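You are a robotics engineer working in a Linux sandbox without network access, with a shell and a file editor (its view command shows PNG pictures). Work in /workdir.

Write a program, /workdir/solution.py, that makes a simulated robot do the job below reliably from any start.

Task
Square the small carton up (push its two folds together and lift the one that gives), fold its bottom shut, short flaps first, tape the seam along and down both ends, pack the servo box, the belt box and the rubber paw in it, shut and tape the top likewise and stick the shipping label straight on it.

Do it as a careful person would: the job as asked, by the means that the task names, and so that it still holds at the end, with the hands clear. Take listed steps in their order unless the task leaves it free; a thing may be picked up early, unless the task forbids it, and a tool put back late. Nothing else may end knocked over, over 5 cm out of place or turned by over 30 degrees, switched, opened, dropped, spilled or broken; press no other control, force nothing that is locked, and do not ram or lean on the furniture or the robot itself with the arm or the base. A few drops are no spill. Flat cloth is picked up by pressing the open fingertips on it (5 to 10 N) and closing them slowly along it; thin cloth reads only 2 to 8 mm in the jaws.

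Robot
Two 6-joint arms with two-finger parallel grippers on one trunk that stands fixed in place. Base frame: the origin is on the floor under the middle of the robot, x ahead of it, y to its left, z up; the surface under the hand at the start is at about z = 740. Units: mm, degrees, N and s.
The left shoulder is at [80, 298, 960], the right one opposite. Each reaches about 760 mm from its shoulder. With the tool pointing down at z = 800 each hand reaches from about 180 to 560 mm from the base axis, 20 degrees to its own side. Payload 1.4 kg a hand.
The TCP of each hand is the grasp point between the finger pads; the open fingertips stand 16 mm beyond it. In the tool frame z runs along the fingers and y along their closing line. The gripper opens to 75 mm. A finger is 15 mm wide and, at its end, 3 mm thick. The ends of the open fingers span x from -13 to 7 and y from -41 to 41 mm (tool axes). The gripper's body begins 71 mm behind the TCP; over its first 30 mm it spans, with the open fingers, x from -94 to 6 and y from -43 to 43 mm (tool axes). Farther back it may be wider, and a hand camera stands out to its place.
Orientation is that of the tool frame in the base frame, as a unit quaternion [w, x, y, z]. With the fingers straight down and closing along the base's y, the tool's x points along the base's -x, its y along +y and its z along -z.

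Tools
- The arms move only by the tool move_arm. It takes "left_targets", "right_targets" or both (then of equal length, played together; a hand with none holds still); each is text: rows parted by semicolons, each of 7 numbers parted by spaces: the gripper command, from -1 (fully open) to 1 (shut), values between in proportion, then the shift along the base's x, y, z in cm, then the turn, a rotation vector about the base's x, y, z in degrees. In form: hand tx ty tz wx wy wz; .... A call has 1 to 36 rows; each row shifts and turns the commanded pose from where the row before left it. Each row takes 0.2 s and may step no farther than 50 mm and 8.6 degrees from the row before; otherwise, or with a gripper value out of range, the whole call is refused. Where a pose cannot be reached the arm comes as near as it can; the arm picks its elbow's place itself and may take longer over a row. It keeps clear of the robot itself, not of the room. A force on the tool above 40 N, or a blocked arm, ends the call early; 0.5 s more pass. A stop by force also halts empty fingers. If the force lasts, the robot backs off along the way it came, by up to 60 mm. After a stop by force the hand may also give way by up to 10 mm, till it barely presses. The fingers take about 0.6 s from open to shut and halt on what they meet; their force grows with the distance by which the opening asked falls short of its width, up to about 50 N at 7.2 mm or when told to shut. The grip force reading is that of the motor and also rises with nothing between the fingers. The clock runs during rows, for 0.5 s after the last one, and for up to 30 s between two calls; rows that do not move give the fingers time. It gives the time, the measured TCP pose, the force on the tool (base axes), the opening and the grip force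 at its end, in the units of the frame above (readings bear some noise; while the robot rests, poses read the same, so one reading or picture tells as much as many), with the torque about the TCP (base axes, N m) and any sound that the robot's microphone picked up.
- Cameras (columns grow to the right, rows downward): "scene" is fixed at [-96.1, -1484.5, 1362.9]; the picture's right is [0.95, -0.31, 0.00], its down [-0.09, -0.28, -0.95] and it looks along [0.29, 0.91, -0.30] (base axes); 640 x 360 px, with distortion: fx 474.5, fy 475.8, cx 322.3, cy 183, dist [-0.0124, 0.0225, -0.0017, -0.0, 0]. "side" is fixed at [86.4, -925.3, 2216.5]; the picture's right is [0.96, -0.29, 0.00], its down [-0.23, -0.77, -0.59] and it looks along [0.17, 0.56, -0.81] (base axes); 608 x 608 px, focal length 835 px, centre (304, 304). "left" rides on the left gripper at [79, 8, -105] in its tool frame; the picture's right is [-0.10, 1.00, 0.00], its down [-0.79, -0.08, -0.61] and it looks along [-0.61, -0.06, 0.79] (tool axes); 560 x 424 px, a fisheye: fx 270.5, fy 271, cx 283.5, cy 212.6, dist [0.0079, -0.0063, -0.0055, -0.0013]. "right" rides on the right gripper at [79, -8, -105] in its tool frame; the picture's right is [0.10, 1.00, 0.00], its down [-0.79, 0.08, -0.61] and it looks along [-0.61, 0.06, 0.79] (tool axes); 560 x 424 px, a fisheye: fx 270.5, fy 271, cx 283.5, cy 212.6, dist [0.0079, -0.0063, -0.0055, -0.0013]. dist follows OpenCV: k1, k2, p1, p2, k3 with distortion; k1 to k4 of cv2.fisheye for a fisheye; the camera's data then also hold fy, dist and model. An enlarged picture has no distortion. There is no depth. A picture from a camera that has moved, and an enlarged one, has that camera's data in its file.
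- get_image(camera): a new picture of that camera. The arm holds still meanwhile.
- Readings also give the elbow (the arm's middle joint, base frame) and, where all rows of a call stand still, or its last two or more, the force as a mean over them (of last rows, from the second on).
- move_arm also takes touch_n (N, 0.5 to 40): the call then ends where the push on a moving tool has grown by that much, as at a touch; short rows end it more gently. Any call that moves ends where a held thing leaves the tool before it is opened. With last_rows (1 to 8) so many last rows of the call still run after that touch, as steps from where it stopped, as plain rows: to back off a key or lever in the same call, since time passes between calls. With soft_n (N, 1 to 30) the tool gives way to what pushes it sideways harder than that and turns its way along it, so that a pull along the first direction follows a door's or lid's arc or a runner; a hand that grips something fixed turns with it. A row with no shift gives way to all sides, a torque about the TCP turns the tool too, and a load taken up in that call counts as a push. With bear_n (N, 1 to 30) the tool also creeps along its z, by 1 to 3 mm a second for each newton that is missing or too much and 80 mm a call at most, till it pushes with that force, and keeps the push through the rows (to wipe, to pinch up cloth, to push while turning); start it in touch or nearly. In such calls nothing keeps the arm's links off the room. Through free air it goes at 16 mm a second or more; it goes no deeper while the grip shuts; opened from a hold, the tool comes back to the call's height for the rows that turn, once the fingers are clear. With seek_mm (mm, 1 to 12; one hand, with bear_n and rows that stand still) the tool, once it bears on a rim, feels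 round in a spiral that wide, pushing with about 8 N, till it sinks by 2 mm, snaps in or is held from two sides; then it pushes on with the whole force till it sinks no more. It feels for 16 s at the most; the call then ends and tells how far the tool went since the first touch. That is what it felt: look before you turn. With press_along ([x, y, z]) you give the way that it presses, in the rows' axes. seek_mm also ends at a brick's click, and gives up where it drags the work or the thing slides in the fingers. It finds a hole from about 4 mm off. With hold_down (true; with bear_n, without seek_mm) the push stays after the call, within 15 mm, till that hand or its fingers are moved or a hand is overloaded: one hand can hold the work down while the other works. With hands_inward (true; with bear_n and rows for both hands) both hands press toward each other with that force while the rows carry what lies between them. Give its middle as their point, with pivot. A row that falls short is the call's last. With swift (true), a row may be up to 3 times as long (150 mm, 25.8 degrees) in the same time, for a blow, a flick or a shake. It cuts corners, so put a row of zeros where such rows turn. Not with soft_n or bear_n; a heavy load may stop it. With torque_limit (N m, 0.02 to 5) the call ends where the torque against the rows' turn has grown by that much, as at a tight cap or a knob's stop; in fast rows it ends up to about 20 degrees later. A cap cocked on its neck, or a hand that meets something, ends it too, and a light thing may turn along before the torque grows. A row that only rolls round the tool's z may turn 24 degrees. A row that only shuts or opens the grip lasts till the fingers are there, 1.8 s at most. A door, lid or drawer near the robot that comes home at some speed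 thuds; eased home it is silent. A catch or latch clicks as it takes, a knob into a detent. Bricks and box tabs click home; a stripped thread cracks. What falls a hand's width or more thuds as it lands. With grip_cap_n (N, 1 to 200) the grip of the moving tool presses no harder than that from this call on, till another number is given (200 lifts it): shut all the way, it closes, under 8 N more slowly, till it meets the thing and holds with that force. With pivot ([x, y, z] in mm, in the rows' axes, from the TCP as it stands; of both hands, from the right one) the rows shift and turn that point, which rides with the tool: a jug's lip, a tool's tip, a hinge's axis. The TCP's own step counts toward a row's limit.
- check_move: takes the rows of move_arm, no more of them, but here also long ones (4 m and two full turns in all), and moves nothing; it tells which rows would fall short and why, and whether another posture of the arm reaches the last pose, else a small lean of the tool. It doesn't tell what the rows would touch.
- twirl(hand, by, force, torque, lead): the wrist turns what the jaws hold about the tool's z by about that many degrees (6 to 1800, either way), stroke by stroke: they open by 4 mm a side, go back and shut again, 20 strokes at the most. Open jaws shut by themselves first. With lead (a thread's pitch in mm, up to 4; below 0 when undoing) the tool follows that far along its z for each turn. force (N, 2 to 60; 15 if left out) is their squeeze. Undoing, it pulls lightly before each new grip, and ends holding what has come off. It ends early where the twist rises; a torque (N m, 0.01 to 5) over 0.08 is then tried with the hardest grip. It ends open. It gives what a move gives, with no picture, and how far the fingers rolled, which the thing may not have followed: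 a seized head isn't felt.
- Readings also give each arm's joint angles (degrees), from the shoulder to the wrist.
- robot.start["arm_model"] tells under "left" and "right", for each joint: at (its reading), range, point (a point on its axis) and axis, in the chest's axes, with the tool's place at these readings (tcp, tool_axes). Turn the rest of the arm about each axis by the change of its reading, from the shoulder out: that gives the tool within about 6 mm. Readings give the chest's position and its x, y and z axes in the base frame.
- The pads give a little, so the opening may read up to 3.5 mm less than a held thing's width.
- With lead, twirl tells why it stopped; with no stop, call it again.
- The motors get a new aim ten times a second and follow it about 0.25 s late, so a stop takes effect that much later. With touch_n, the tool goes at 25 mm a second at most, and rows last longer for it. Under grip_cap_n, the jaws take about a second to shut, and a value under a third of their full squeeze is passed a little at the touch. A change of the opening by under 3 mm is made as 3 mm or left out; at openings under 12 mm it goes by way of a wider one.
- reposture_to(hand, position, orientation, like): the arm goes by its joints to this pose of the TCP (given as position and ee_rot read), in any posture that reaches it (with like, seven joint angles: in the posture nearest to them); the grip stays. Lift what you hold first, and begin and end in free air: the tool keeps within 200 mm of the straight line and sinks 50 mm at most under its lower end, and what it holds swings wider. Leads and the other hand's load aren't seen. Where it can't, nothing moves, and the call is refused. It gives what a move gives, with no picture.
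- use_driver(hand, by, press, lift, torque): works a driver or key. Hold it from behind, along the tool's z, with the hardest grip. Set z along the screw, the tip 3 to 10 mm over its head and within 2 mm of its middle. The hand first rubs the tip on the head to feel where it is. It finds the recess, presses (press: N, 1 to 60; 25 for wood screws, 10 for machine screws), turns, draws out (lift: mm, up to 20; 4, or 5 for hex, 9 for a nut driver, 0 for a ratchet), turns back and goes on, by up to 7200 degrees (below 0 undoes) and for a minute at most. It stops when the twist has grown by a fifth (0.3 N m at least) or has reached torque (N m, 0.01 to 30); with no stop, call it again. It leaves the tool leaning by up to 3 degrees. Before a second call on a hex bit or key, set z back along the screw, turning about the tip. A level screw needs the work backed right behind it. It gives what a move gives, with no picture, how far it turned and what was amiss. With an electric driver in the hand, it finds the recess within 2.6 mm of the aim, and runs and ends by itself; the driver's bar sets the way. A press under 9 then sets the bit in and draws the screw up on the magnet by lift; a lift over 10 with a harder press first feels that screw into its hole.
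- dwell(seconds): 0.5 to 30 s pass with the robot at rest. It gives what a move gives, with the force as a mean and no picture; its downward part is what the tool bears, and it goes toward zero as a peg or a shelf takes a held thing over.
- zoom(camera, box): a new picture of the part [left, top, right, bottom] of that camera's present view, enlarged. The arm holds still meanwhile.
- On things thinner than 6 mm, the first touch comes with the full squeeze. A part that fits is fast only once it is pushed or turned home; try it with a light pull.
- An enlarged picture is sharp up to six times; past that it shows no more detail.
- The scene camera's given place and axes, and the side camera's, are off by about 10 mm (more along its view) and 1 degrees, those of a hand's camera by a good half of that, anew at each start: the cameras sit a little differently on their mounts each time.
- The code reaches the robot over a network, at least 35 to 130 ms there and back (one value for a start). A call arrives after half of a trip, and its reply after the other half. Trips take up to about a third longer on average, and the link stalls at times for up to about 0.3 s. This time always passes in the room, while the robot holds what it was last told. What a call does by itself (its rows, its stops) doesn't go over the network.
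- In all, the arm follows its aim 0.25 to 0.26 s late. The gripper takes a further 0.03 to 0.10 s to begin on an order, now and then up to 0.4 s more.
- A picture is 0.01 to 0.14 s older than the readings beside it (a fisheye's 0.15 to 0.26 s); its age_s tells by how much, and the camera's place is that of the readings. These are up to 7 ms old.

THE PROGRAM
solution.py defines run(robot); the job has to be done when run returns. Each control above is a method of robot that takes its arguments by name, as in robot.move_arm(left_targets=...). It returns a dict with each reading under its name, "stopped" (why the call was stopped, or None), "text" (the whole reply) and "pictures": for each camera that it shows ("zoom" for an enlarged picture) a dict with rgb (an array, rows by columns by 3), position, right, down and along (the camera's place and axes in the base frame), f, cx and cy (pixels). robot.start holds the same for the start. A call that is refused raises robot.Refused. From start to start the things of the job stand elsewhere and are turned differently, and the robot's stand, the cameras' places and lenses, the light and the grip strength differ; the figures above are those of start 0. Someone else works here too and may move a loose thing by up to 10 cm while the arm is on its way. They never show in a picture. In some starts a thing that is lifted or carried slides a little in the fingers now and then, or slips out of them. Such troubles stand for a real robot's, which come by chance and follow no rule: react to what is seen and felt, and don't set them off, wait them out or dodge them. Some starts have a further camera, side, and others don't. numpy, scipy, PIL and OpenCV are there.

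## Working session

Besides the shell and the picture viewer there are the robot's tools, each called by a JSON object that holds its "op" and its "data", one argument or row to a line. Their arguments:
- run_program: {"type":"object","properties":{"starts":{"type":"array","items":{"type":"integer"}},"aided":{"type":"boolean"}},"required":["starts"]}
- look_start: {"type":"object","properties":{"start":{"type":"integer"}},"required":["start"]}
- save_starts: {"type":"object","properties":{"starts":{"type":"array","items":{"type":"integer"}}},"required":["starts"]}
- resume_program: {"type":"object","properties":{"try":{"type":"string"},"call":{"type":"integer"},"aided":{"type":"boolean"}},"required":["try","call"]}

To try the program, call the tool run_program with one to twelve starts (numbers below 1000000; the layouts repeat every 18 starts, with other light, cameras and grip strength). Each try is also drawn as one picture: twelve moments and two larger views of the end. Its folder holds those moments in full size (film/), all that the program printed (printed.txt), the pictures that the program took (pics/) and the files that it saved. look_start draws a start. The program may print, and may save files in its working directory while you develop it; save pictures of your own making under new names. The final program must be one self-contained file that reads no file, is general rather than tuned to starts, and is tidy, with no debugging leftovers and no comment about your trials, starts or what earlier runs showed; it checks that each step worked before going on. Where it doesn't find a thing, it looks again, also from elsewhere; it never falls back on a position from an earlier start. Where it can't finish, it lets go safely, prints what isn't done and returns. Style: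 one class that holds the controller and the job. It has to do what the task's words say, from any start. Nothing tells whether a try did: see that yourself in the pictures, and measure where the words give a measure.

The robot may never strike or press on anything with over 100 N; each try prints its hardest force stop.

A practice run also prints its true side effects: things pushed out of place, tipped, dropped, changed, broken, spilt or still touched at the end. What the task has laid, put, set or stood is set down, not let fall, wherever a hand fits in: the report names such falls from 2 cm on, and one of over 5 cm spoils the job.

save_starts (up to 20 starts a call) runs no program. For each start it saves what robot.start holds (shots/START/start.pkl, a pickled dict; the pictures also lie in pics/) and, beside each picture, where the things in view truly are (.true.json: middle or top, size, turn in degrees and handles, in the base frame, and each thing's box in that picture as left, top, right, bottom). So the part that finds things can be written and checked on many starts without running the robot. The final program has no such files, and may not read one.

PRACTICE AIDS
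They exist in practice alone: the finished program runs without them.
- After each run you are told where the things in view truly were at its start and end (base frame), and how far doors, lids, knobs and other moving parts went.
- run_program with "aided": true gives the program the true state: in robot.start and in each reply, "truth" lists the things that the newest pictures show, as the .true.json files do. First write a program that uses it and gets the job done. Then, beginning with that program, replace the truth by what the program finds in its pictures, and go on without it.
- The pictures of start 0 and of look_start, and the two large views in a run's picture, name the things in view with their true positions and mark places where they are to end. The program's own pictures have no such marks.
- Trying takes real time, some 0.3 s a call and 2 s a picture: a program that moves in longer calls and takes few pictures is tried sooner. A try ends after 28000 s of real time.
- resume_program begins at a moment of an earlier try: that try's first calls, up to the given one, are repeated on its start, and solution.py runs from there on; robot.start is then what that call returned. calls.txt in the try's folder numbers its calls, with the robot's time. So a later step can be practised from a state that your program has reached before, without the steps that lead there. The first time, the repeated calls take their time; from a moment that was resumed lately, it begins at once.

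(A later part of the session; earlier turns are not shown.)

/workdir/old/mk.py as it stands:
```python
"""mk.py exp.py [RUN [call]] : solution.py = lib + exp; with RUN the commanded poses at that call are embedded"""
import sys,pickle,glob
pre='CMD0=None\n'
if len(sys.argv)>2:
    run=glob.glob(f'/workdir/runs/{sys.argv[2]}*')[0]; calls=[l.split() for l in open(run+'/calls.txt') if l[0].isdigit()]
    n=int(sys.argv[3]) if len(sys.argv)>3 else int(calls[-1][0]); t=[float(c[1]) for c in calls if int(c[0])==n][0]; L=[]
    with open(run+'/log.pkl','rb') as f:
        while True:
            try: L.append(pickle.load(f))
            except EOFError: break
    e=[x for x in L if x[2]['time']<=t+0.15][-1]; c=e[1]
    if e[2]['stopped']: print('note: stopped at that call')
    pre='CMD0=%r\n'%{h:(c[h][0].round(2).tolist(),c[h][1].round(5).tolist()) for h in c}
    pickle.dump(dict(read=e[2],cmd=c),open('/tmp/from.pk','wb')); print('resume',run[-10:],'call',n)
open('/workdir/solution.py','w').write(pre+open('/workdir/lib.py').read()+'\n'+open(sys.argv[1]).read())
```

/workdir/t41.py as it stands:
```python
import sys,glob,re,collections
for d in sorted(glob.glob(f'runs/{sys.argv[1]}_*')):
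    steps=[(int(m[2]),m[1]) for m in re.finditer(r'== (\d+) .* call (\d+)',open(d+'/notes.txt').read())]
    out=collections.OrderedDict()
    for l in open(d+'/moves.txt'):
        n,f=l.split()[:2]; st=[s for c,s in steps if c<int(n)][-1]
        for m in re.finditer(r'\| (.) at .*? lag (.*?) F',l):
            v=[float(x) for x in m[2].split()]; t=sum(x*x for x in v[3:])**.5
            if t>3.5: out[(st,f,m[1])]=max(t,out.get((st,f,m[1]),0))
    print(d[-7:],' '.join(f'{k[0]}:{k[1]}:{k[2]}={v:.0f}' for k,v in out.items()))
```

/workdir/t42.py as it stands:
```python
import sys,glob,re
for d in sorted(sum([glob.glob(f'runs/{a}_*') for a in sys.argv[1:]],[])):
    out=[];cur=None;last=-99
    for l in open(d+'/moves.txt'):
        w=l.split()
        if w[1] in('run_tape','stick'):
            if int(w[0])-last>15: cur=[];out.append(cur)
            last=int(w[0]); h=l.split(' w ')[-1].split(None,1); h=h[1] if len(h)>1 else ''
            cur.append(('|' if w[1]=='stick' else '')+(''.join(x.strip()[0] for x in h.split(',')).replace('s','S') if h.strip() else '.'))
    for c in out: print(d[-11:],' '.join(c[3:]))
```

View /workdir/runs/084_start72/film.png

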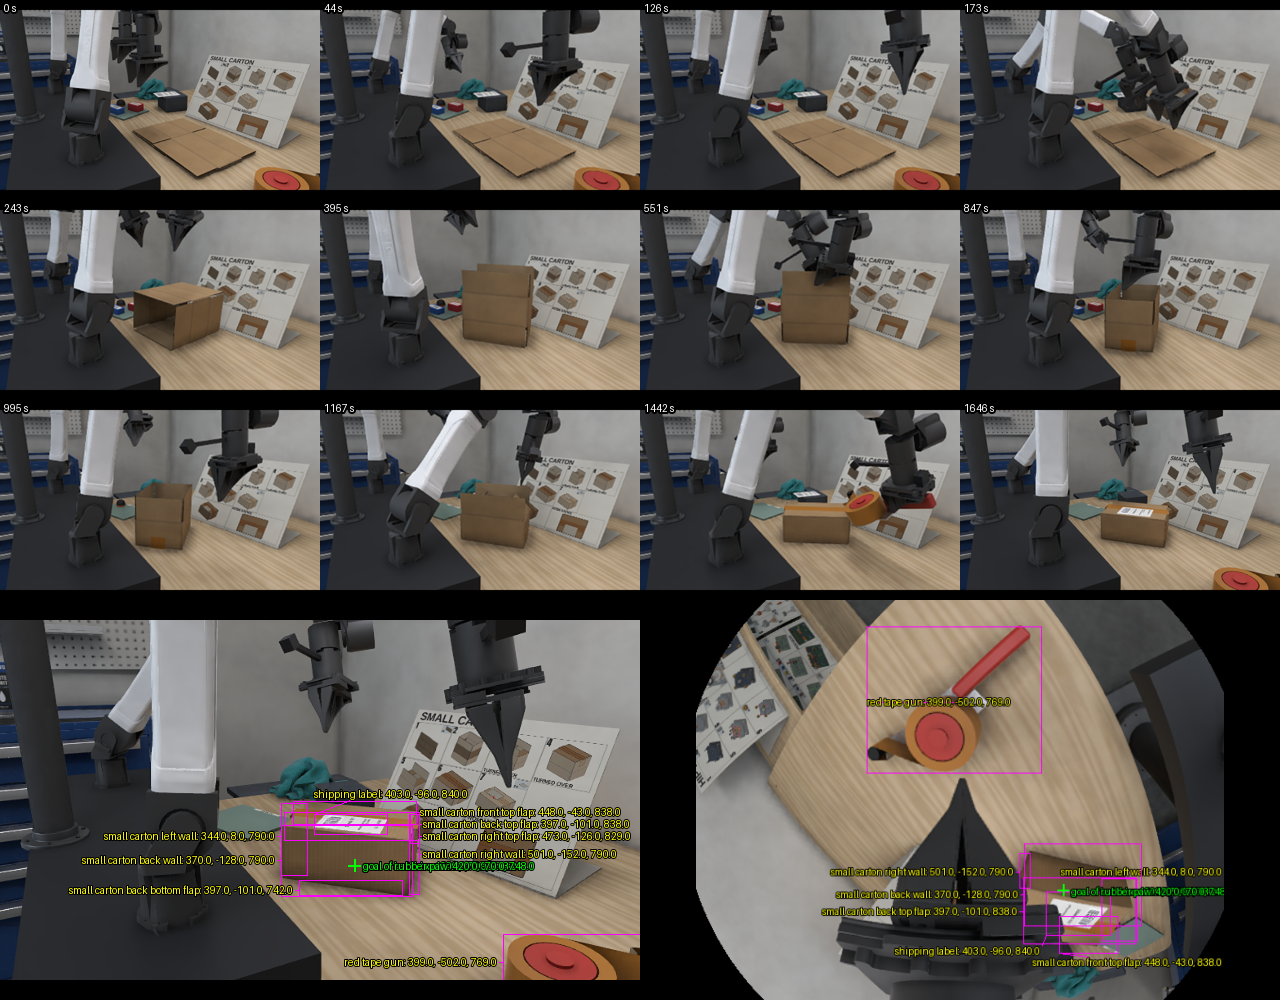

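```bash
cd /workdir && sed -n 400,790p src/f_job.py
```

```text
            inward = hinge.R[:, 0]
            if flaps == SHORT:
                side, lean = frame.R[:, 1], np.interp(angle, (0, 100), (15, 6))
                out, aside = np.interp(angle, (0, 80, 120, 150, 175), (11, 16, 11, 2, -7)), 1.3 * lean - 42
            else:
                side, lean, aside = frame.R[:, 0], 35 if hand == 'left' else -10, 0
                out = np.interp(angle, (-10, 0, 80), (0, 0, 12) if hand == 'left' else (8, 20, 30))
            normal = mix(inward, -Z, angle)
            point = hinge.p + radius * mix(Z, inward, angle) - sink * normal + aside * side + (1 + up) * Z
            R = jaw_axes(np.tan(np.radians(out)) * inward + np.tan(np.radians(lean)) * side - Z, inward, -side)
            aims[hand] = Aim(point, R, force=push * normal)
        return aims

    def bend(self, flaps, angles, radii, pushes, sinks=2):
        """Push two flaps to angles, and harder while a hand falls short."""
        aims = self.flap_aims(flaps, angles, radii, pushes, sinks)
        for _ in range(3):
            if max(miss @ unit(aims[hand].force) for hand, miss in self.drive(**aims).items()) < 5:
                return

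    def leave_flaps(self, flaps, angles, radii, rest):
        """Let flaps spring back through the angles, take the hands away, and expect the flaps to rest at `rest`."""
        for angle in angles:
            self.lag = {hand: lag / 2 for hand, lag in self.lag.items()}
            self.drive(gain=0, **self.flap_aims(flaps, angle, radii, sinks=12))
        self.drive(15, gain=0, **self.flap_aims(flaps, angles[-1], radii, sinks=25, ups=100 - np.array(radii)))
        folds = self.carton.flaps.copy()
        folds[list(flaps)] = rest
        self.carton = self.carton._replace(flaps=folds)

    def spread(self):
        """Bend the long flaps outward, so that the short ones pass between them."""
        self.opening = {hand: SHUT for hand in HANDS}
        self.travel(**self.flap_aims(LONG, 26, 46, sinks=-5, ups=55))
        for angle, push in ((26, 0), (5, 0), (-10, -5), (-20, -6.5), (-28, -6.5)):
            self.bend(LONG, angle, 46, push, -5)
        self.drive(gain=0, **self.flap_aims(LONG, 8, 46, sinks=-5))
        self.drive(15, gain=0, **self.flap_aims(LONG, 8, 46, sinks=-5, ups=60))
        self.carton = self.carton._replace(flaps=np.r_[self.carton.flaps[:2], -5, -5])

    def fold(self, flaps, which):
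        """Fold one of two opposite flaps down.

        The carton is too light to stay put meanwhile, so the other hand backs it up: low on the other flap
        while that is still stiff, else on the wall below it.
        """
        def pair(folding, backing):
            return np.roll([folding, backing], which)
        now, other = self.carton.flaps[np.roll(flaps, which)]
        brace, low = (12, 32) if other < 15 else (0, -12)
        radii, start, push = pair(62, low), pair(now - 22, 0), CREASE_MOMENTS[flaps[which]] / 62
        self.opening = {hand: SHUT for hand in HANDS}
        self.travel(**self.flap_aims(flaps, start, radii, sinks=pair(2, 26), ups=pair(50, 100 - low)))
        self.drive(gain=0.7, **self.flap_aims(flaps, start, radii, sinks=pair(2, 20)))
        self.bend(flaps, pair(now, 0), radii, 1)
        for angle in np.linspace(now, 87, 2 + int(80 - now) // 14)[1:]:
            self.bend(flaps, pair(angle, brace * min(1, 1.6 * cosd(angle))), radii, pair(push, push * cosd(angle)))
        self.wait(3)
        self.leave_flaps(flaps, [pair(angle, 0) for angle in (65, 42)], radii, pair(48, other))

    def overfold(self):
        """Fold both short flaps far into the carton, so that they spring back no farther than to level."""
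        start = self.carton.flaps[:2].min()
        self.opening = {hand: SHUT for hand in HANDS}
        self.travel(**self.flap_aims(SHORT, start - 18, 48, ups=50))
        self.drive(gain=0.7, **self.flap_aims(SHORT, start - 18, 48))
        for angle in [*np.linspace(start + 8, 150, 7), 162, 172]:
            self.bend(SHORT, angle, 48, np.interp(angle - start, (0, 40), (1, 6)) * np.interp(angle, (90, 120), (0.9, 0.7)))
        self.wait(3)
        self.leave_flaps(SHORT, (150, 130, 110, 85, 60), 48, 98)

    def fold_pair(self, flaps):
        for which, flap in enumerate(flaps):
            self.insist(lambda: self.carton.flaps[flap] > 36, lambda: self.fold(flaps, which))

    def fold_short_flaps(self):
        self.spread()
        self.fold_pair(SHORT)
        least = iter((88, 86, 76, 70))
        self.insist(lambda: self.carton.flaps[:2].min() > next(least), self.overfold)

    def fold_long_flaps(self):
        self.turn_to(self.bench, TAPE_YAW - 3, 5)
        self.fold_pair(LONG)

    # ------------------------------------------------------------------------------------------------------ taping

    def press_shut(self):
        """Press both long flaps down with the left hand's two fingertips, and keep them so."""
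        frame, top = square_frame(self.carton), top_of(self.carton)
        R = jaw_axes(way(frame, 0.7, 0, -1), frame.R[:, 1], -frame.R[:, 0])
        self.opening['left'] = OPEN
        self.travel(left=Aim(at(frame, -40, 0, top + 80), R))
        self.settle(left=Aim(at(frame, -40, 0, top + 62), R))
        for height, force, opening in ((47, 0, OPEN), (30, 6, OPEN), (15, 10, 60), (5, 13, 38), (1, 15, 30)):
            self.opening['left'] = opening
            self.drive(gain=0.4, left=Aim(at(frame, -40, 0, top + height), R, force=-force * Z))
        self.carton = self.carton._replace(flaps=np.full(4, 90.0))

    def holding_aim(self, height, force=0):
        frame = square_frame(self.carton)
        return Aim(at(frame, -60, 55, top_of(self.carton) + height),
                   jaw_axes(way(frame, 0.45, -0.8, -1), frame.R[:, 1], -frame.R[:, 0]), force=-force * Z)

    def hold_flap(self):
        """Hold the carton by pressing the left hand on a flap, clear of the seam."""
        self.opening['left'] = SHUT
        self.drive(15, gain=0, left=self.holding_aim(25))
        for height, force in ((10, 0), (1, 8), (1, 14)):
            self.drive(gain=0.4, left=self.holding_aim(height, force))

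    def run_tape(self, held):
        """Roll the tape up the near end wall, along the seam and down the far wall, and cut it."""
        frame, top = square_frame(self.carton), top_of(self.carton)

        def aim(x, z, lean, press=0, facing=0, drag=0):
            normal = frame.R @ mix(X, Z, facing)
            pose = Pose(at(frame, x, 0, top + z), frame.R @ spin(-Y, lean) @ stack(-Z, X, -Y))
            return self.gun_aim(held, pose, ROLLER, drag * frame.R @ mix(Z, -X, facing) - press * normal, 1, normal * bool(press))

        def roll(*where, step=5, gain=0.5, **how):
            self.drive(step, 4, gain, gain, right=aim(*where, **how))

        def stick(*where, **how):
            for press in (3, 5, 6, 7):
                roll(*where, press, **how)
                if 'rip' in self.heard:
                    break
            return press + 1
        self.travel(right=aim(165, 10, -5))
        held = self.gun_in_hand(held)
        for x, gain in ((145, 0.7), (135, 0.5), (130, 0.3)):
            roll(x, -39, -5, step=10, gain=gain)
        free = self.lag['right'][:3].copy()
        press = stick(120, -39, -5)
        if 'rip' not in self.heard:
            raise RuntimeError('the tape does not take hold')
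        for z in (-30, -21, -14):
            roll(118, z, -5, press, drag=1.5)
        roll(118, -7, -5, 2, gain=0)
        self.lag['right'][:3] = free
        roll(114, 12, -5, gain=0, drag=1)
        roll(96, 12, -5, gain=0.3, facing=90, drag=1)
        roll(94, 7, -5, 9, 90, 1)
        roll(75, 7, -5, 9, 90, 2)
        self.withdraw('left', back=0, up=24)
        self.hold_flap()
        for x, lean in ((50, 8), (22, 20), (-8, 32), (-40, 42), (-70, 50), (-90, 52), (-100, 52)):
            roll(x, 7, lean, 9, 90, 2, step=8)
        self.lag['right'][:3] = free
        roll(-104, 11, 52, gain=0)
        roll(-130, 11, 52, gain=0.3, facing=90, drag=1)
        for x, z in ((-132, -15), (-128, -17)):
            roll(x, z, 52, gain=0.3, facing=180, drag=1)
        press = stick(-122, -18, 52, facing=180, drag=1)
        for z in (-31, -44):
            roll(-122, z, 52, press, 180, 2)
        for lean in range(47, 20, -5):
            roll(-122, -44, lean, 3, 180)
            if 'snap' in self.heard:
                break
        roll(-142, -41, lean, step=10, gain=0)
        self.withdraw('left', up=60)
        self.travel(left=HOME)
        roll(-150, 45, lean, step=12, gain=0)

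    def tape(self):
        def once():
            self.park_gun()
            self.turn_to(self.bench, TAPE_YAW, 8)
            self.press_shut()
            self.see_carton()
            self.take_gun(TAPE_GRIP, HOIST)
            self.drive(15, gain=0, right=[self.gun_at(TAPE_GRIP, *stage) for stage in
                                          ((self.gun, 5), (self.gun, 20), (HOIST, 20), (HOIST, 120))])
            self.run_tape(TAPE_GRIP)
            self.bring_gun_back(TAPE_GRIP, HOIST)
        self.sealed = False
        self.insist(lambda: self.sealed, once, lambda: (self.see_gun(), self.see_tape()), tries=4)

    # ----------------------------------------------------------------------------------------------------- packing

    def item_aim(self, frame, grip, height):
        """The aim that holds a thing `height` above where it would lie in this frame."""
        return Aim(at(frame, grip.offset, 0, 24 + height),
                   frame.R @ spin(X, grip.tilt) @ spin(Y, grip.lean) @ axes(-Z, X), ZERO)

    def berth_of(self, thing):
        """Where a thing goes in the carton. The paw goes on the servo box, or beside it if that lies too far off."""
        berth = BERTHS[thing.name]
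        if thing is not PAW:
            return berth
        aside = (local(square_frame(self.carton), self.sights[SERVO.name].p) - berth.p) * (X + Y)
        if abs(aside[0]) < 32:
            return berth._replace(p=berth.p + np.clip(aside, -12, 12))
        x = -np.sign(aside[0]) * max(56 - abs(aside[0]), 0)
        return berth._replace(p=berth.p + (x, 0, -28), lean=berth.lean - x / 3)

    def berth_way(self, berth):
        """Aims that lead from above the carton down between its flaps to a berth."""
        frame, (x, y, z) = square_frame(self.carton), berth.p
        return [self.item_aim(Pose(at(frame, x, share * y, 0), frame.R), berth._replace(tilt=share * berth.tilt), height)
                for height, share in ((208, 0.3), (136, 0.4), (86, 0.7), (34 + z / 2 + 8, 1), (z, 1))]

    def choose_grip(self, thing):
        """From which side and how aslant to take a thing, so that the arm keeps off its limits, the feeder and the carton."""
        sight, berth, label = self.sights[thing.name], BERTHS[thing.name], self.sights[LABEL.name]
        boxes = Box(at(label, 13, 0, -38), label.R, vec(73, 60, 38)), carton_box(self.carton)

        def merit(choice):
            frame, grip = choice
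            q, margins = zip(*[inverse('left', Pose(*self.item_aim(frame, grip, height)[:2])) for height in (0, 50, 110)])
            room = min(box_gap(box, *self.spheres('left', np.array(q))).min() for box in boxes)
            return min(2 * min(margins), room, 25) + min(margins) / 20 - abs(grip.lean - berth.lean) / 3
        choices = grid(np.arange(0, 360, 30 if thing is PAW else 180), np.arange(-18, berth.lean + 26, 2))
        return max([(Pose(sight.p, sight.R @ spin(Z, turn)), berth._replace(lean=lean, tilt=0)) for turn, lean in choices],
                   key=merit)

    def take_item(self, thing):
        """Grip a thing across its width, after a last look from close by."""
        self.opening['left'] = thing.size[1] + 21
        frame, grip = self.choose_grip(thing)
        self.travel(left=self.item_aim(frame, grip, 110))
        self.settle(4, turn_gain=0.7, left=self.item_aim(frame, grip, 90))
        if not self.spot(self.picture('left'), thing, frame.p, 25):
            raise RuntimeError(f'the {thing.name} is no longer where it was')
        sight = self.sights[thing.name]
        frame = Pose(sight.p, frame.R @ spin(Z, (thing is not PAW) * wrap(yaw_of(sight) - yaw_of(frame), 180)))
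        self.settle(turn_gain=0.7, left=self.item_aim(frame, grip, 42))
        self.lower('left', [self.item_aim(frame, grip, height) for height in (10, 0)])
        if np.abs(self.grip('left', SHUT, grip_cap_n=22) + 1.5 - vec(*thing.size[1:])).min() > 6:
            raise RuntimeError(f'the {thing.name} is not in the jaws')
        spheres = local(self.item_aim(frame, grip, 0), at(frame, vec(-1, 0, 1) * (sight.size[0] / 2 - 20), 0, 16))
        self.carries('left', np.c_[spheres, np.full(3, 28)],
                     lambda: self.set_down([self.item_aim(frame, grip, height) for height in (110, 40, 0)]))
        self.drive(12, gain=0, left=[self.item_aim(frame, grip, height) for height in (10, 110)])

    def set_down(self, aims):
        """Lower what the left hand holds through these aims, let go of it at the last, and come up the same way."""
        self.travel(left=aims[0])
        self.settle(3, left=aims[0])
        for aim in aims[1:-1]:
            self.drive(gain=0.7, left=aim)
        self.drive(8, gain=0, left=aims[-1])
        self.carries('left', ())
        self.grip('left', self.width('left') + 13, grip_cap_n=200)
        self.drive(gain=0, left=aims[-2::-1])

    def is_packed(self, thing):
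        return (np.abs(local(square_frame(self.carton), self.sights[thing.name].p)[:2]) < (LENGTH / 2, WIDTH / 2)).all()

    def pack(self, thing):
        def put_in():
            berth, frame = self.berth_of(thing), square_frame(self.carton)
            self.take_item(thing)
            self.set_down(self.berth_way(berth))
            self.sights[thing.name] = Sight(at(frame, *berth.p), frame.R, thing.size)

        def look():
            inside = at(square_frame(self.carton), vec(0, -60, 40), 0, 0)[:, :2]
            self.see_thing(thing, BOARD, [(390, 280), (420, 370), (380, 190), *inside, (400, 450), (460, 230), (340, 120)])
        self.travel(right=HOME)
        look()
        self.insist(lambda: self.is_packed(thing), put_in, look, tries=5)

    def pack_all(self):
        self.see_label()
        while self.to_pack:
            self.pack(self.to_pack[0])
            del self.to_pack[0]
            self.see_carton()

    # --------------------------------------------------------------------------------------------------- the label

    def label_aim(self, frame, x, z, pitch=30):
        return Aim(at(frame, x, 0, z), frame.R @ axes(mix(X, -Z, pitch), Y) @ spin(Y, self.slant))

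    def label_place(self):
        frame = square_frame(self.carton)
        return Pose(at(frame, 0, LABEL_Y, top_of(self.carton)), frame.R)

    def choose_slant(self, frame):
        """Choose how slantwise to take the label, so that the arm keeps off its limits and off the carton."""
        merits = {}
        for self.slant in range(-35, 21, 5):
            aims = [self.label_aim(frame, x, z) for x, z in ((-133, 95), (-75, 0), (-43, 0))]
            q, margins = zip(*[inverse('left', Pose(aim.p - aim.R @ TIP, aim.R)) for aim in aims])
            room = box_gap(carton_box(self.carton), *self.spheres('left', np.array(q))).min()
            merits[self.slant] = min(*margins, 10) + min(room, 30) / 2 - abs(self.slant) / 8
        self.slant = max(merits, key=merits.get)

    def take_label(self):
        """Pinch the end of the label that stands out over the feeder, and peel the label off."""
        frame = self.sights[LABEL.name]
        self.opening['left'] = 30
        self.choose_slant(frame)
        self.travel(left=self.label_aim(frame, -110, 85, 35))
        self.settle(3, turn_gain=0.7, left=self.label_aim(frame, -95, 25))
        frame = self.label_on_feeder(frame)
        if frame is None:
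            raise RuntimeError('the label is no longer where it was')
        self.settle(1.5, turn_gain=0.7, left=self.label_aim(frame, -75, 0))
        self.settle(1.5, 8, 0.7, left=self.label_aim(frame, -43, 0))
        self.grip('left', SHUT)
        self.drive(6, gain=0, left=[self.label_aim(frame, x, z) for x, z in ((-47, 14), (-93, 45), (-133, 95))])
        hanging = at(frame, *vec([25, -18, -12], [25, 18, -12], [62, -18, -46], [62, 18, -46]).T)
        self.carries('left', np.c_[local(self.label_aim(frame, 0, 0), hanging) + TIP, np.full(4, 26)], self.lay_label)

    def lay_label(self):
        """Lay the label down from its hanging end on, press it on with the right hand, and rub it down."""
        place = self.label_place()
        R = axes(way(place, -0.3, 0.45, -1), -place.R[:, 0])

        def finger(x, y, z, force=0):
            return Aim(at(place, x, y, z), R, force=-force * Z)
        self.opening['right'] = SHUT
        self.travel(left=self.label_aim(place, -17, 105), right=finger(100, -20, 75))
        self.settle(1.5, turn_gain=0.8, left=self.label_aim(place, -17, 85))
        self.drive(8, turn_gain=0.5, left=self.label_aim(place, -17, 70))
        for angle in (36, 28, 18, 10, 4):
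            self.drive(6, gain=0.4, left=self.label_aim(place, 57 - 99.5 * cosd(angle), 99.5 * sind(angle), min(30, 20 + angle / 2)))
        for x, z, force in ((25, 25, 0), (18, 8, 0), (18, 0, 6)):
            self.drive(gain=0.4 * (force == 0), right=finger(x, 0, z, force))
        self.carries('left', ())
        self.sights[LABEL.name] = Sight(*place, LABEL.size)
        self.grip('left', 11)
        self.drive(6, gain=0, left=[self.label_aim(place, x, z, 22) for x, z in ((-62, 12), (-92, 37), (-110, 90))])
        self.travel(left=self.holding_aim(60))
        self.hold_flap()
        strokes = [(-50, 0, 0, 5), (50, 0, 0, 5)]
        for y in (17, -25):
            strokes += [(50, y, 18), (-50, y, 18), (-50, y, 0, 5), (50, y, 0, 5)]
        self.drive(12, gain=0, right=[finger(*where) for where in strokes])
        self.withdraw(*HANDS, back=0, up=70)

    def stick_label(self):
        def is_on():
            return norm(self.sights[LABEL.name].p - self.label_place().p) < 45

        def stick():
            self.turn_to(self.bench, WORK_YAW - 6, 6)
            self.take_label()
            self.lay_label()

        def look():
            self.see_carton()
            place = self.label_place().p
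            if not (is_on() and any(self.spot(self.look('left', place, bearing, 75, 300), LABEL, place, 80)
                                    for bearing in (130, 200, 70))):
                self.see_label()
        self.see_label()
        self.insist(is_on, stick, look, tries=4)
        skew = wrap(yaw_of(self.sights[LABEL.name]) - yaw_of(self.label_place()), 180)
        if abs(skew) > 6:
            raise RuntimeError(f'it sticks {abs(skew):.0f} degrees askew')

    # ----------------------------------------------------------------------------------------------------- the job

    def steps(self):
        def shut(end):
            return [(f'turn the carton to shut its {end}', lambda: self.turn_to(self.bench, WORK_YAW, 6)),
                    (f'fold the short flaps of the {end}', self.fold_short_flaps),
                    (f'fold the long flaps of the {end}', self.fold_long_flaps),
                    (f'tape the {end}', self.tape)]
        return [('survey the table', self.survey), ('lay the tape gun ready', self.park_gun),
                ('lay the flat carton out', self.lay_out), ('square the carton up', self.square_up),
                ('stand it on its top', self.stand_up), *shut('bottom'),
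                ('tip the carton over', lambda: self.insist(lambda: self.carton.lying, self.tip_over)),
                ('stand it on its bottom', self.stand_up), ('turn it for packing', lambda: self.turn_to(self.dock, PACK_YAW, 5)),
                ('pack the servo box, the belt box and the rubber paw', self.pack_all), *shut('top'),
                ('stick the label on', self.stick_label), ('put the tape gun back', self.return_gun)]

    def work(self):
        """Take the steps in their order. A step that fails is tried once more, after a fresh look."""
        steps = self.steps()
        for number, (_, step) in enumerate(steps):
            def again():
                if number:
                    self.see_gun()
                    self.see_carton()
                step()
            if not self.attempt(step) and (self.held or not self.attempt(again)):
                print(f'Not done: {"; ".join(name for name, _ in steps[number:])}.')
                return
        print('The carton is packed, taped and labelled.')


def run(robot):
    Packer(robot).work()
```

```bash
cd /workdir && cat src/e_see.py; python3 t42.py 084 | cut -c1-200 | head; python3 t41.py 084 | cut -c1-200 | head
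```

```text
    def climb(self, score, guess, spread, rounds, first=100):
        """Search around a guess for the numbers with the best score, narrowing in on the best of each round."""
        scatter = np.diag(np.square(spread))
        for size in [first] + [100] * (rounds - 1):
            tries = self.random.multivariate_normal(guess, scatter, size, check_valid='ignore')
            best = tries[np.argsort(-score(tries))[:12]]
            if size > 100:
                guess, scatter = best[0], scatter * (30 / size) ** (2 / 3)
                continue
            scatter = 0.55 * scatter + 0.45 * (best - guess).T @ (best - guess) / len(best)
            guess = best.mean(0)
        return guess

    def colours(self, views, test):
        return [cv2.GaussianBlur(np.where(view.clear > 0, test(view.tint - self.wood[view.hand]), 0).astype(np.float32),
                                 (0, 0), 2) for view in views]

    def fine_fit(self, views, shape, guess, spread):
        """Where, near a guess, a shape's edges lie on the views' edges, and how well from 0 to 1."""
        found, spread = guess, np.array(spread, float)
        for blur, share in ((4, 1), (2, 0.4), (1, 0.15)):
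            score = edge_score(views, blurred_edges(views, blur), shape, found)[0]
            found = self.climb(lambda tries: np.log(score(tries) + 1e-6)
                               - 0.003 * np.square((tries - guess) / (spread + 1e-6)).sum(-1), found, share * spread, 8)
        return found, score(found[None])[0]

    def table_tints(self, views):
        """Learn the table's tint in each camera, and return the table top as all views agree on it."""
        cells = stack(MAP_X[:, None], MAP_Y, TABLE)
        layers = []
        for hand in HANDS:
            seen = []
            for view in (view for view in views if view.hand == hand):
                uv = project(view, cells)
                steep = (sample(view.clear, uv) == 255) & (unit(view.p - cells)[..., 2] > 0.4)
                seen.append(np.ma.array(sample(view.tint, uv), mask=np.repeat(~steep[..., None], 3, -1)))
            tints = np.ma.median(np.ma.array(seen), 0)[:, :, 1:].compressed().reshape(-1, 2)
            warm = tints[tints.sum(1) > np.percentile(tints.sum(1), 40)]
            self.wood[hand] = np.r_[0, np.median(warm, 0)]
            for _ in range(8):
                self.wood[hand][1:] = tints[norm(tints - self.wood[hand][1:]) < 0.05].mean(0)
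            layers += [layer - self.wood[hand] for layer in seen]
        return np.ma.median(np.ma.array(layers), 0).filled(-1)

    def map_table(self, tints):
        """From the table's tints, map how far each place is from its near and right edges and from what stands on it."""
        cells = stack(MAP_X[:, None], MAP_Y, TABLE)
        bare = (norm(tints[..., 1:]) < 0.09) | (looks_card(tints) > 0) & (tints[..., 1] > -0.5)

        def inside(corner, points):
            return local(on_table(*corner), points)[..., :2].min(-1)

        def cover(corners):
            return np.array([(np.clip(inside(corner, cells[::2, ::2]), -5, 5) * (bare[::2, ::2] - 0.4)).sum() for corner in corners])
        self.edge_room = inside(self.climb(cover, vec(270, -650, 0), [60, 80, 4], 10), cells).astype(np.float32)
        gun = cdist(cells.reshape(-1, 3), at(gun_frame(*self.gun), *GUN_SPHERES[:, :2].T, 0)) < GUN_SPHERES[:, 3] + 45
        things = (self.edge_room > 15) & ~bare & ~gun.any(1).reshape(bare.shape)
        things = cv2.morphologyEx(things.astype(np.uint8), cv2.MORPH_OPEN, np.ones((3, 3)))
        self.free_room = distances(1 - things) - distances(things)

    def find_leaflet(self, points):
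        """The leaflet that leans behind the work, as a box: the plane on which most of the raised features lie."""
        points = points[(points[:, 2] > TABLE + 35) & (points[:, 2] < TABLE + 280) & (np.abs(points[:, 0] - 750) < 250)]
        turns = grid(np.arange(-40, 41), np.arange(25, 48))
        normals = mix(-heading(turns[:, 0]), Z, turns[:, 1])
        depths = np.sort(normals @ points.T, axis=1)
        counts = np.array([np.searchsorted(row, row + 6) - np.arange(len(row)) for row in depths])
        best, first = np.unravel_index(counts.argmax(), counts.shape)
        R = axes(normals[best], Y)
        on_it = (points @ R)[np.abs(points @ normals[best] - depths[best, first] - 3) < 4]
        low, high = np.percentile(on_it[:, 0], (3, 97))
        return Box(R @ vec((low + high) / 2, np.median(on_it[:, 1]), np.median(on_it[:, 2]) - 50), R,
                   vec((high - low) / 2 + 70, 230, 50))

    def scan_flaps(self, views, shape, numbers, expected):
        """Try each flap at every angle. A flap that the views say little about stays as expected."""
        maps = blurred_edges(views, 1.5)

        def evidence(guess):
            score, count = edge_score(views, maps, shape, guess)
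            return count * (score(guess[None])[0] - 0.13) - np.minimum(np.abs(guess[4:] - expected) / 6, 3).sum()
        for flap in LONG + SHORT:
            angles = np.arange(-70 if flap in LONG else -25, 111, 5)
            tries = np.tile(numbers, (1 + len(angles), 1))
            tries[1:, 4 + flap] = angles
            numbers = max(tries, key=evidence)
        return numbers

    def fit_parts(self, views, carton):
        """The carton as it fits best near a guess, and its score, which is low if any one view disagrees."""
        shape, guess = carton_shape(carton), carton_numbers(carton)
        for _ in range(3):
            found, score = self.fine_fit(views, shape, guess, leeway(carton))
            guess = found if carton.lying or carton.taped else self.scan_flaps(views, shape, found, carton.flaps)
            if np.abs(guess - found).max() < 8:
                break
        each = [edge_score([view], blurred_edges([view], 1), shape, found) for view in views]
        return (Carton(*found[:4], found[4:], *carton[5:]),
                min([score] + [1.5 * own(found[None])[0] for own, count in each if count > 60]))

    def search_carton(self, views, brown, carton, reach):
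        """The carton at the best of several likely places, about `reach` around a guess."""
        shape, guess, spread = carton_shape(carton), carton_numbers(carton), leeway(carton) * (np.arange(8) < 4)
        edges, colour = edge_score(views, blurred_edges(views, 4), shape, guess)[0], colour_score(views, brown, shape, guess)
        tries = guess + self.random.normal(size=(reach // 4, 500, 8)) * spread * np.r_[np.full(3, reach / 12), np.full(5, 1.8)]
        scores = np.concatenate([edges(batch) * np.maximum(colour(batch), 0) ** 2 for batch in tries])
        seeds = distinct(np.concatenate(tries)[np.argsort(-scores)[:200]], (20, 20, 9, 9))
        fits = [self.fine_fit(views, shape, seed, spread) for seed in seeds[:2 + reach // 12]]
        return Carton(*max(fits, key=lambda fit: fit[1])[0][:4], *carton[4:])

    def fit_carton(self, views, search=True):
        """Fit the carton to views: as expected, around that, far around, and as last seen. Returns the score."""
        brown = self.colours(views, looks_brown)
        for view, image in zip(views, brown):
            view.edges = {0: np.array(edge_maps(view)) * cv2.dilate(np.float32(image > 0), np.ones((7, 7)))}
        found, score = self.fit_parts(views, self.carton)
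        for guess, reach, enough in ((self.carton, 20, 0.33), (self.carton, 60, 0.25), (self.last_seen or self.carton, 60, 0.23)):
            if search and score < enough:
                other = self.search_carton(views, brown, guess, reach)
                if norm((carton_numbers(other) - carton_numbers(found))[:4]) > 5:
                    other, other_score = self.fit_parts(views, other)
                    found, score = (other, other_score) if other_score > (1 + reach / 500) * score else (found, score)
        if score > SURE:
            self.carton = self.last_seen = found
        return score

    def see_carton(self):
        """Look at the carton with the free hands, and from other sides if that leaves doubt. Returns the views."""
        box, hands = carton_box(self.carton), [hand for hand in HANDS if not self.busy[hand]]
        for swing, distance in ((0, 380), (30, 420), (-25, 440), (10, 400)):
            for hand in hands:
                self.face(hand, at(box, 0, 0, 0.4 * box.half[2]), SIDE[hand] * (swing - 132), 55, distance)
            views = [self.picture(hand) for hand in hands]
            if self.fit_carton(views) > SURE:
                return views
        raise RuntimeError('the carton is not to be seen')

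    def see_tape(self):
        """Look whether tape runs along the seam of the shut carton and down both of its end walls."""
        self.carton = self.carton._replace(flaps=np.full(4, 90.0), taped=True)
        views = self.see_carton()
        frame, top = square_frame(self.carton), top_of(self.carton)

        def shown(runs):
            return np.array([tape_shown(view, self.carton, runs) for view in views])
        if not self.carton.taped or (shown(np.linspace(-100, 100, 9)).max(0) > 0).sum() < 7:
            self.carton = self.carton._replace(taped=False)
            self.fit_carton(views)
        self.sealed = self.carton.taped
        for hand, bearings in (('left', (180, 205)), ('right', (-50, -35))):
            runs = SIDE[hand] * (LENGTH / 2 + CARD + vec(22, 34))
            for bearing in bearings:
                if self.sealed and shown(runs).max(0).min() < 1:
                    wall = at(frame, SIDE[hand] * LENGTH / 2, 0, top - 20)
                    views.append(self.look(hand, wall, yaw_of(frame) + bearing, 40, 260))
            self.sealed = self.sealed and shown(runs).max(0).min() > 0

    def spot(self, view, thing, near, within):
        """Note where a view shows a thing that lies near a point and at its height, and tell whether it does."""
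        length, width, height = thing.size
        best, base = 1.2, near[2]
        for size in [thing.size] + [(length, height, width)] * (thing.corners is block_corners and height > 0):
            fits = blobs_like(view, thing, size, base, view.tint - self.wood[view.hand])
            quality = np.maximum(1 - fits[:, 3] / 3.5, 0) * (norm(fits[:, :2] - near[:2]) < within)
            votes = ((cdist(fits[:, :2], fits[:, :2]) < 8) @ quality + quality) * (1 if size == thing.size else 0.7)
            if votes.max() > best:
                best, (x, y, yaw, _) = votes.max(), fits[votes.argmax()]
                self.sights[thing.name] = Sight(vec(x, y, base), spin(Z, yaw), size)
        return best > 1.2

    def see_thing(self, thing, base, places):
        """Look for a thing where it should be, and then at the given places."""
        known = [self.sights[thing.name].p] if thing.name in self.sights else []
        for number, place in enumerate(2 * known + [vec(x, y, base) for x, y in places]):
            if self.spot(self.look('left', place, 150 + 70 * (number % 2), 80, 350), thing, place, 200):
                return
        raise RuntimeError(f'the {thing.name} is not to be seen')

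    def see_label(self):
        self.see_thing(LABEL, FEEDER, [(560, 240), (600, 320), (540, 160)])

    def label_on_feeder(self, near):
        """The label's frame as the left camera sees it from close by, or None if it does not lie there."""
        view = self.picture('left')
        (x, y, _, height), score = self.fine_fit([view], standing(LABEL_SHEET),
                                                 np.r_[near.p[:2], yaw_of(near), near.p[2] - TABLE], [7, 7, 1, 7])
        frame = Pose(vec(x, y, TABLE + height), near.R)
        on_it, beside = (np.median(sample(view.tint, project(view, at(frame, *grid((0, 15, 30, 45), across, 0).T)))[:, 0])
                         for across in ((-25, 0, 25), (46, 52)))
        return frame if score > 0.35 and on_it > beside + 0.4 else None

    def redness(self, views, roll):
        """A function that tells for rows of x, y and yaw how well the gun's red parts lie on red, from -1 to 1."""
        red_parts = blocks(*GUN_RED[:1] if roll else GUN_RED)
        return colour_score(views, self.colours(views, looks_red), resting(red_parts, roll), ZERO)

    def gun_guesses(self, views, roll):
        """Places at which the gun, rolled so far, would have its handle on something red."""
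        handle = at(gun_frame(0, 0, 0, roll), *HANDLE)
        points = np.vstack([on_level(view, np.argwhere(red > 0.5)[:, ::-1], handle[2])
                            for view, red in zip(views, self.colours(views, looks_red))])
        yaws = self.random.uniform(-180, 180, 4000)
        points = self.random.choice([HOIST[:3], *points[norm(points[:, :2] - (450, -350)) < 450]], len(yaws))
        tries = np.c_[(points - spin(Z, yaws) @ handle)[:, :2], yaws]
        tries = tries[np.argsort(-self.redness(views, roll)(tries))[:150]]
        return [np.r_[guess, roll] for guess in distinct(tries, (15, 15, 10))[:8]]

    def gun_evidence(self, views, guess):
        """How much speaks for the gun near a guess, and its place."""
        shape = resting(GUN, guess[3])
        found, score = self.fine_fit(views, shape, guess[:3], [10, 10, 4])
        count = edge_score(views, blurred_edges(views, 1), shape, found)[1]
        return count * (score - 0.12) * (self.redness(views, guess[3])(found[None])[0] > 0), np.r_[found, guess[3]]

    def fit_gun(self, views, guesses):
        """Fit the gun to views from the best of some guesses, and tell whether it is there."""
        evidence, found = max((self.gun_evidence(views, guess) for guess in guesses), key=lambda fit: fit[0])
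        if evidence > 5:
            self.gun = found
        return evidence > 5

    def search_gun(self, views):
        return self.fit_gun(views, [self.gun, *[guess for roll in (0, -90, 90) for guess in self.gun_guesses(views, roll)]])

    def see_gun(self):
        """Look for the gun where it should be, and else all over the table. If it has moved, look twice."""
        for y in (None, -480, -250, -20):
            if y is None or self.search_gun([self.look('right', vec(470, y, TABLE), 180, 70, 420)]):
                views = []
                for bearing in (180, 110, -110):
                    expected = self.gun
                    views.append(self.look('right', at(gun_frame(*self.gun), 0, 0, 30), bearing, 72, 370))
                    if not self.search_gun(views):
                        break
                    if gun_gap(self.gun, expected) < 30:
                        return
        raise RuntimeError('the tape gun is not to be seen')

    def gun_in_hand(self, held):
        """Where the gun really sits in the jaws, from the hand's own camera."""
        view, tool, hub = self.picture('right', show_load=True), self.pose('right'), at(held, *HUB + 26 * Z)

        def slipped(guess):
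            R = spin(Y, guess[..., 2])
            return Pose(hub + stack(guess[..., 0], 0, guess[..., 1]) + R @ (held.p - hub), R @ held.R)

        def shape(guess):
            pose = slipped(guess)
            return placed(GUN, tool.p + pose.p @ tool.R.T, tool.R @ pose.R)
        found, score = max((self.fine_fit([view], shape, seed, [7, 7, 1.5]) for seed in grid((-10, 5), (0, 15, 30), 0)),
                           key=lambda fit: fit[1])
        if score < 0.3 or norm(found[:2]) > 20:
            raise RuntimeError('the tape gun has slid in the jaws')
        return slipped(found)
084_start72 |. |r . . r . . . r . r rr r r r r r . . . . |. |r r r . . S . .
084_start72 |. |r r . r . . . r . r rr r r r r . r . . . |. |r . r . . S . .
start72 
```

```bash
cd /workdir && cat src/b_math.py && cat mk.py
```

```text
# ---------------------------------------------------------------------------------------------------- geometry

def vec(*values):
    return np.array(values, float)


def stack(*parts):
    """Join arrays of like or broadcastable shape along a new last axis."""
    return np.stack(np.broadcast_arrays(*parts), -1).astype(float)


def norm(v):
    return np.linalg.norm(v, axis=-1)


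def unit(v):
    return v / (norm(v)[..., None] + 1e-12)


def dot(a, b):
    return (a * b).sum(-1)


def sind(angle):
    return np.sin(np.radians(angle))


def cosd(angle):
    return np.cos(np.radians(angle))


def atand(y, x):
    return np.degrees(np.arctan2(y, x))


def wrap(angle, period=360):
    return (angle + period / 2) % period - period / 2


def heading(angle):
    return stack(cosd(angle), sind(angle), 0)


def mix(a, b, angle):
    """The direction that lies `angle` from a toward b, which is square to it."""
    return cosd(angle)[..., None] * a + sind(angle)[..., None] * b


def spin(axis, angle):
    return turned(np.outer(angle, unit(axis))).reshape(np.shape(angle) + (3, 3))


def turned(rotation_vector):
    return Rotation.from_rotvec(rotation_vector, degrees=True).as_matrix()


def rotvec(R):
    return Rotation.from_matrix(R).as_rotvec(degrees=True)


def axes(z, x):
    """The orientation with this z axis whose x axis is nearest to x."""
    z = unit(z)
    x = unit(x - z * dot(x, z)[..., None])
    return stack(x, np.cross(z, x), z)


def jaw_axes(z, closing, camera_side):
    """The tool orientation with its fingers along z, closing along that line, the camera toward that side."""
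    x = np.cross(closing, z)
    return axes(z, x if x @ camera_side > 0 else -x)


def on_table(x, y, yaw):
    return Pose(vec(x, y, TABLE), spin(Z, yaw))


def at(frame, x, y, z):
    return frame.p + stack(x, y, z) @ frame.R.T


def way(frame, x, y, z):
    return frame.R @ vec(x, y, z)


def local(frame, points):
    return (points - frame.p) @ frame.R


def yaw_of(frame):
    return atand(frame.R[1, 0], frame.R[0, 0])


def grid(*ranges):
    """All combinations of the given values, one in each row."""
    return stack(*np.meshgrid(*ranges, indexing='ij')).reshape(-1, len(ranges))


def distinct(rows, scale):
    """The rows whose first numbers differ by more than the scale from those of all rows that were kept before."""
    kept = []
    for row in rows:
        if all(norm((row - other)[:len(scale)] / scale) > 1 for other in kept):
            kept.append(row)
    return kept


def box_gap(box, centres, radii):
    """How far the nearest of some spheres is from a box."""
    beyond = np.abs(local(box, centres)) - box.half
    return (norm(np.maximum(beyond, 0)) + np.minimum(beyond.max(-1), 0) - radii).min(-1)


# -------------------------------------------------------------------------------------------------- kinematics

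def forward(hand, q):
    """The tool's pose and each joint's place and axis at the joint angles q, for one posture or many."""
    side = SIDE[hand]
    turn, shoulder, elbow, pitch, swing, roll = np.moveaxis(np.asarray(q, float), -1, 0)
    out, across = heading(side * turn), heading(side * turn + 90)
    first = SHOULDER[hand] + 0 * out
    second = first + SHOULDER_LINK * out
    third = second + UPPER_ARM * mix(Z, out, shoulder)
    fourth = third + FOREARM * mix(Z, out, shoulder + elbow - ELBOW_BEND)
    last_link = mix(Z, out, shoulder + elbow + pitch)
    wrist = fourth + WRIST_LINK * last_link
    hinge = np.cross(across, last_link)
    z = mix(last_link, across, side * (90 - swing))
    x = mix(hinge, np.cross(z, hinge), side * roll)
    R = stack(x, np.cross(z, x), z)
    places = np.stack([first, second, third, fourth, wrist, wrist], -2)
    directions = np.stack([side * Z + 0 * out, across, across, across, side * hinge, side * z], -2)
    return Pose(wrist + R @ WRIST_TO_TCP, R), places, directions


def inverse(hand, pose):
    """The joint angles for one tool pose or many, and the degrees that are left to the nearest limit."""
    side = SIDE[hand]
    x, z = pose.R[..., 0], pose.R[..., 2]
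    wrist = pose.p - pose.R @ WRIST_TO_TCP - SHOULDER[hand]
    turn = atand(wrist[..., 1], wrist[..., 0])
    out, across = heading(turn), heading(turn + 90)
    slope = atand(dot(z, out), z[..., 2]) % 360
    last_link = mix(Z, out, slope)
    span = wrist - WRIST_LINK * last_link - SHOULDER_LINK * out
    cosine = (dot(span, span) - UPPER_ARM ** 2 - FOREARM ** 2) / (2 * UPPER_ARM * FOREARM)
    bend = np.degrees(np.arccos(np.clip(cosine, -1, 1)))
    shoulder = atand(dot(span, out), span[..., 2]) - atand(FOREARM * sind(bend), UPPER_ARM + FOREARM * cosd(bend))
    hinge = np.cross(across, last_link)
    q = stack(side * turn, shoulder, bend + ELBOW_BEND, slope - shoulder - bend - ELBOW_BEND,
              90 - side * atand(dot(z, across), dot(z, last_link)), side * atand(dot(np.cross(hinge, x), z), dot(hinge, x)))
    margin = np.minimum(q - JOINT_RANGE[:, 0], JOINT_RANGE[:, 1] - q).min(-1)
    return q, margin - 500 * np.maximum(cosine - 1, 0)


def margin_of(hand, aim):
    return inverse(hand, Pose(aim.p - aim.R @ aim.tip, aim.R))[1]


def shifted(hand, pose, change):
    """The pose that results when the joints turn by change(tool pose, joint places, joint axes)."""
    q = inverse(hand, pose)[0]
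    before, places, directions = forward(hand, q)
    after = forward(hand, q + change(before, places, directions))[0]
    return Pose(pose.p + after.p - before.p, after.R @ before.R.T @ pose.R)


def droop(tool, places, directions):
    """The degrees by which each joint gives under the arm's own weight, unseen by its motor."""
    centres = [places[1:3].mean(0), places[2:4].mean(0), places[3], places[4], at(tool, -44, 0, -100)]
    moments = np.cross(np.array(centres) - places[:, None], -9.81e-3 * Z)
    return PLAY * dot(np.triu(np.tile([1.0, 1.0, 0.4, 0.35, 0.8], (6, 1)), -1), dot(moments, directions[:, None]))


def loaded(hand, pose, point, force, moment):
    """The pose to command so that the soft arm, standing at `pose`, exerts a force at `point` and a moment."""
    def wind_up(_, places, directions):
        return np.degrees(dot(directions, np.cross(point - places, force) / 1000 + moment) / STIFFNESS)
    return shifted(hand, pose, wind_up)


def rows_text(opening, rows):
    """Rows of shifts in mm and turns in degrees, as the robot takes them."""
    return '; '.join(' '.join(f'{value:.4f}' for value in (1 - 2 * opening / OPEN, *row[:3] / 10, *row[3:]))
                     for row in rows)


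def arm_spheres(hand, q, opening, load=()):
    """Centres and radii of spheres that cover an arm, its hand and the load's spheres (in tool axes)."""
    tool, places, directions = forward(hand, q)
    fingers = [(x, side * (opening / 2 + y), z, r) for side in (-1, 1) for x, y, z, r in
               ((1, 2, 10, 7), (-3, 4, -5, 11), (-7, 8, -25, 16), (-8, 14, -50, 17), (-38, 10, -50, 17), (-66, 10, -64, 14))]
    body = [(x, y, -84, 22) for x in (-74, -44, -14) for y in (-30, 0, 30)]
    rest = [(-44, 0, -122, 34), (15, 0, -112, 12), (48, 0, -112, 12), (84, -8 * SIDE[hand], -112, 19)]
    held = np.array(fingers + body + rest + list(load), float)
    centres = [tool.p[..., None, :] + held[:, :3] @ np.swapaxes(tool.R, -1, -2)]
    for joint, count in ((1, 6), (2, 7), (3, 3)):
        share = np.linspace(0, 1, count)[:, None]
        centres.append((1 - share) * places[..., [joint], :] + share * places[..., [joint + 1], :])
    centres.append(places[..., [4], :] - 45 * SIDE[hand] * directions[..., [4], :])
    return np.concatenate(centres, -2), np.r_[held[:, 3], np.full(17, 38.0)]


# ----------------------------------------------------------------------------------------------------- cameras

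def distort(lens, angle):
    k, square = lens.dist, angle * angle
    return 1 + square * (k[0] + square * (k[1] + square * (k[2] + square * k[3])))


def pixels(lens, points):
    """Where a fisheye lens shows points that are given in its own axes."""
    radius = np.hypot(points[..., 0], points[..., 1]) + 1e-9
    angle = np.arctan2(radius, points[..., 2])
    return points[..., :2] * (angle * distort(lens, angle) / radius)[..., None] * lens.focal + lens.centre


def bearings(lens, uv):
    """The directions, in the camera's own axes, in which pixels look."""
    flat = (uv - lens.centre) / lens.focal
    angle = radius = norm(flat) + 1e-9
    for _ in range(6):
        angle = radius / distort(lens, angle)
    return stack(*np.moveaxis(flat, -1, 0) * np.sin(angle) / radius, np.cos(angle))


def project(view, points):
    return pixels(view, local(view, points))


def on_level(view, uv, height):
    """The points at the given height that pixels show."""
    rays = bearings(view, uv) @ view.R.T
    return view.p + rays * ((height - view.p[2]) / rays[..., 2:])


def sample(image, uv):
    """An image's values at any array of pixel places; zero outside it."""
    flat = uv.reshape(-1, 2).astype(np.float32)
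    padded = np.pad(flat, ((0, -len(flat) % 512), (0, 0))).reshape(-1, 512, 2)
    values = cv2.remap(image, padded, None, cv2.INTER_LINEAR)
    return values.reshape(-1, *image.shape[2:])[:len(flat)].reshape(uv.shape[:-1] + image.shape[2:])


def feature_tracks(views):
    """Lists of (view number, pixel) that show one and the same feature."""
    sift = cv2.SIFT_create(2000, contrastThreshold=0.012)
    found = []
    for view in views:
        keys, looks = sift.detectAndCompute(cv2.cvtColor(view.rgb, cv2.COLOR_RGB2GRAY), view.clear)
        uv = np.array([key.pt for key in keys]) - 0.25
        found.append((uv, np.sqrt(looks / looks.sum(1, keepdims=True)), bearings(view, uv)))
    parent = {}

    def root(item):
        while parent.setdefault(item, item) != item:
            item = parent[item]
        return item

    for i, (_, looks_i, rays_i) in enumerate(found):
        for j, (_, looks_j, rays_j) in enumerate(found[:i]):
            likeness = looks_i @ looks_j.T
            planes = np.cross(unit(views[i].p - views[j].p), rays_i @ views[i].R.T)
            likeness[np.abs(planes @ views[j].R @ rays_j.T) > 0.15] = 0
            a, b = np.arange(len(likeness)), likeness.argmax(1)
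            best, mutual = likeness[a, b], likeness.argmax(0)[b] == a
            likeness[a, b] = 0
            keep = mutual & (1 - best < 0.6 * (1 - likeness.max(1)))
            a, b = a[keep], b[keep]
            if len(a) < 12:
                continue
            agree = cv2.findEssentialMat(rays_i[a, :2] / rays_i[a, 2:], rays_j[b, :2] / rays_j[b, 2:], np.eye(3),
                                         cv2.RANSAC, 0.999, 1 / views[i].focal[0])[1]
            if agree is not None and agree.sum() >= 12:
                for m, n in zip(a[agree.ravel() > 0], b[agree.ravel() > 0]):
                    parent[root((i, m))] = root((j, n))
    tracks = {}
    for item in list(parent):
        tracks.setdefault(root(item), []).append(item)
    return [[(i, found[i][0][k]) for i, k in track] for track in tracks.values()
            if len({i for i, _ in track}) == len(track)]


def sum_by(index, values, count):
    total = np.zeros((count,) + values.shape[1:])
    np.add.at(total, index, values)
    return total


def triangulate(eyes, rays, point_of, count):
    """The points where bundles of rays meet, and which of them lie sensibly in front of their cameras."""
    square = np.eye(3) - rays[:, :, None] * rays[:, None, :]
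    points = np.linalg.solve(sum_by(point_of, square, count) + 1e-9 * np.eye(3),
                             sum_by(point_of, square @ eyes[..., None], count))[..., 0]
    seen = points[point_of] - eyes
    wrong = (dot(unit(seen), rays) < 0.95) | (norm(seen) < 120) | (norm(seen) > 4000)
    return points, np.bincount(point_of, wrong, count) == 0

"""mk.py [final] [to=N] [from=RUN:STEP] [x=extra.py] [key=value] : builds solution.py"""
import sys,glob,base64,zlib,pickle,os
src=''.join(open(f).read() for f in sorted(glob.glob('/workdir/src/*.py')))
if 'final' not in sys.argv:
    O=dict(a.split('=',1) for a in sys.argv[1:] if '=' in a); O={k:int(v) if v.isdigit() else v for k,v in O.items()}
    if 'from' in O:
        r,k=O['from'].split(':'); run=glob.glob(f'/workdir/runs/{r}*')[0]; b=open(f'{run}/state_{k}.pk','rb').read(); O['state']=base64.b64encode(zlib.compress(b)).decode()
        print('resume',os.path.basename(run),'call',pickle.loads(b)['_n'],'t',pickle.loads(b)['reading']['time'])
    src+=f'\n\nOPT = {O!r}\n'+open('/workdir/dev.py').read()+open('/workdir/devx.py').read()+(open('/workdir/'+O['x']).read() if 'x' in O else '')
    src+='''
def run(robot):
    d = Dev(robot)
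    try: d.work()
    finally: d.index = getattr(d, 'end', 0); d.save('end'); note('end call', d.robot.n, 't', d.reading['time'], 'cpu', round(time.process_time()))
'''
open('/workdir/solution.py','w').write(src); compile(src,'solution.py','exec')
```

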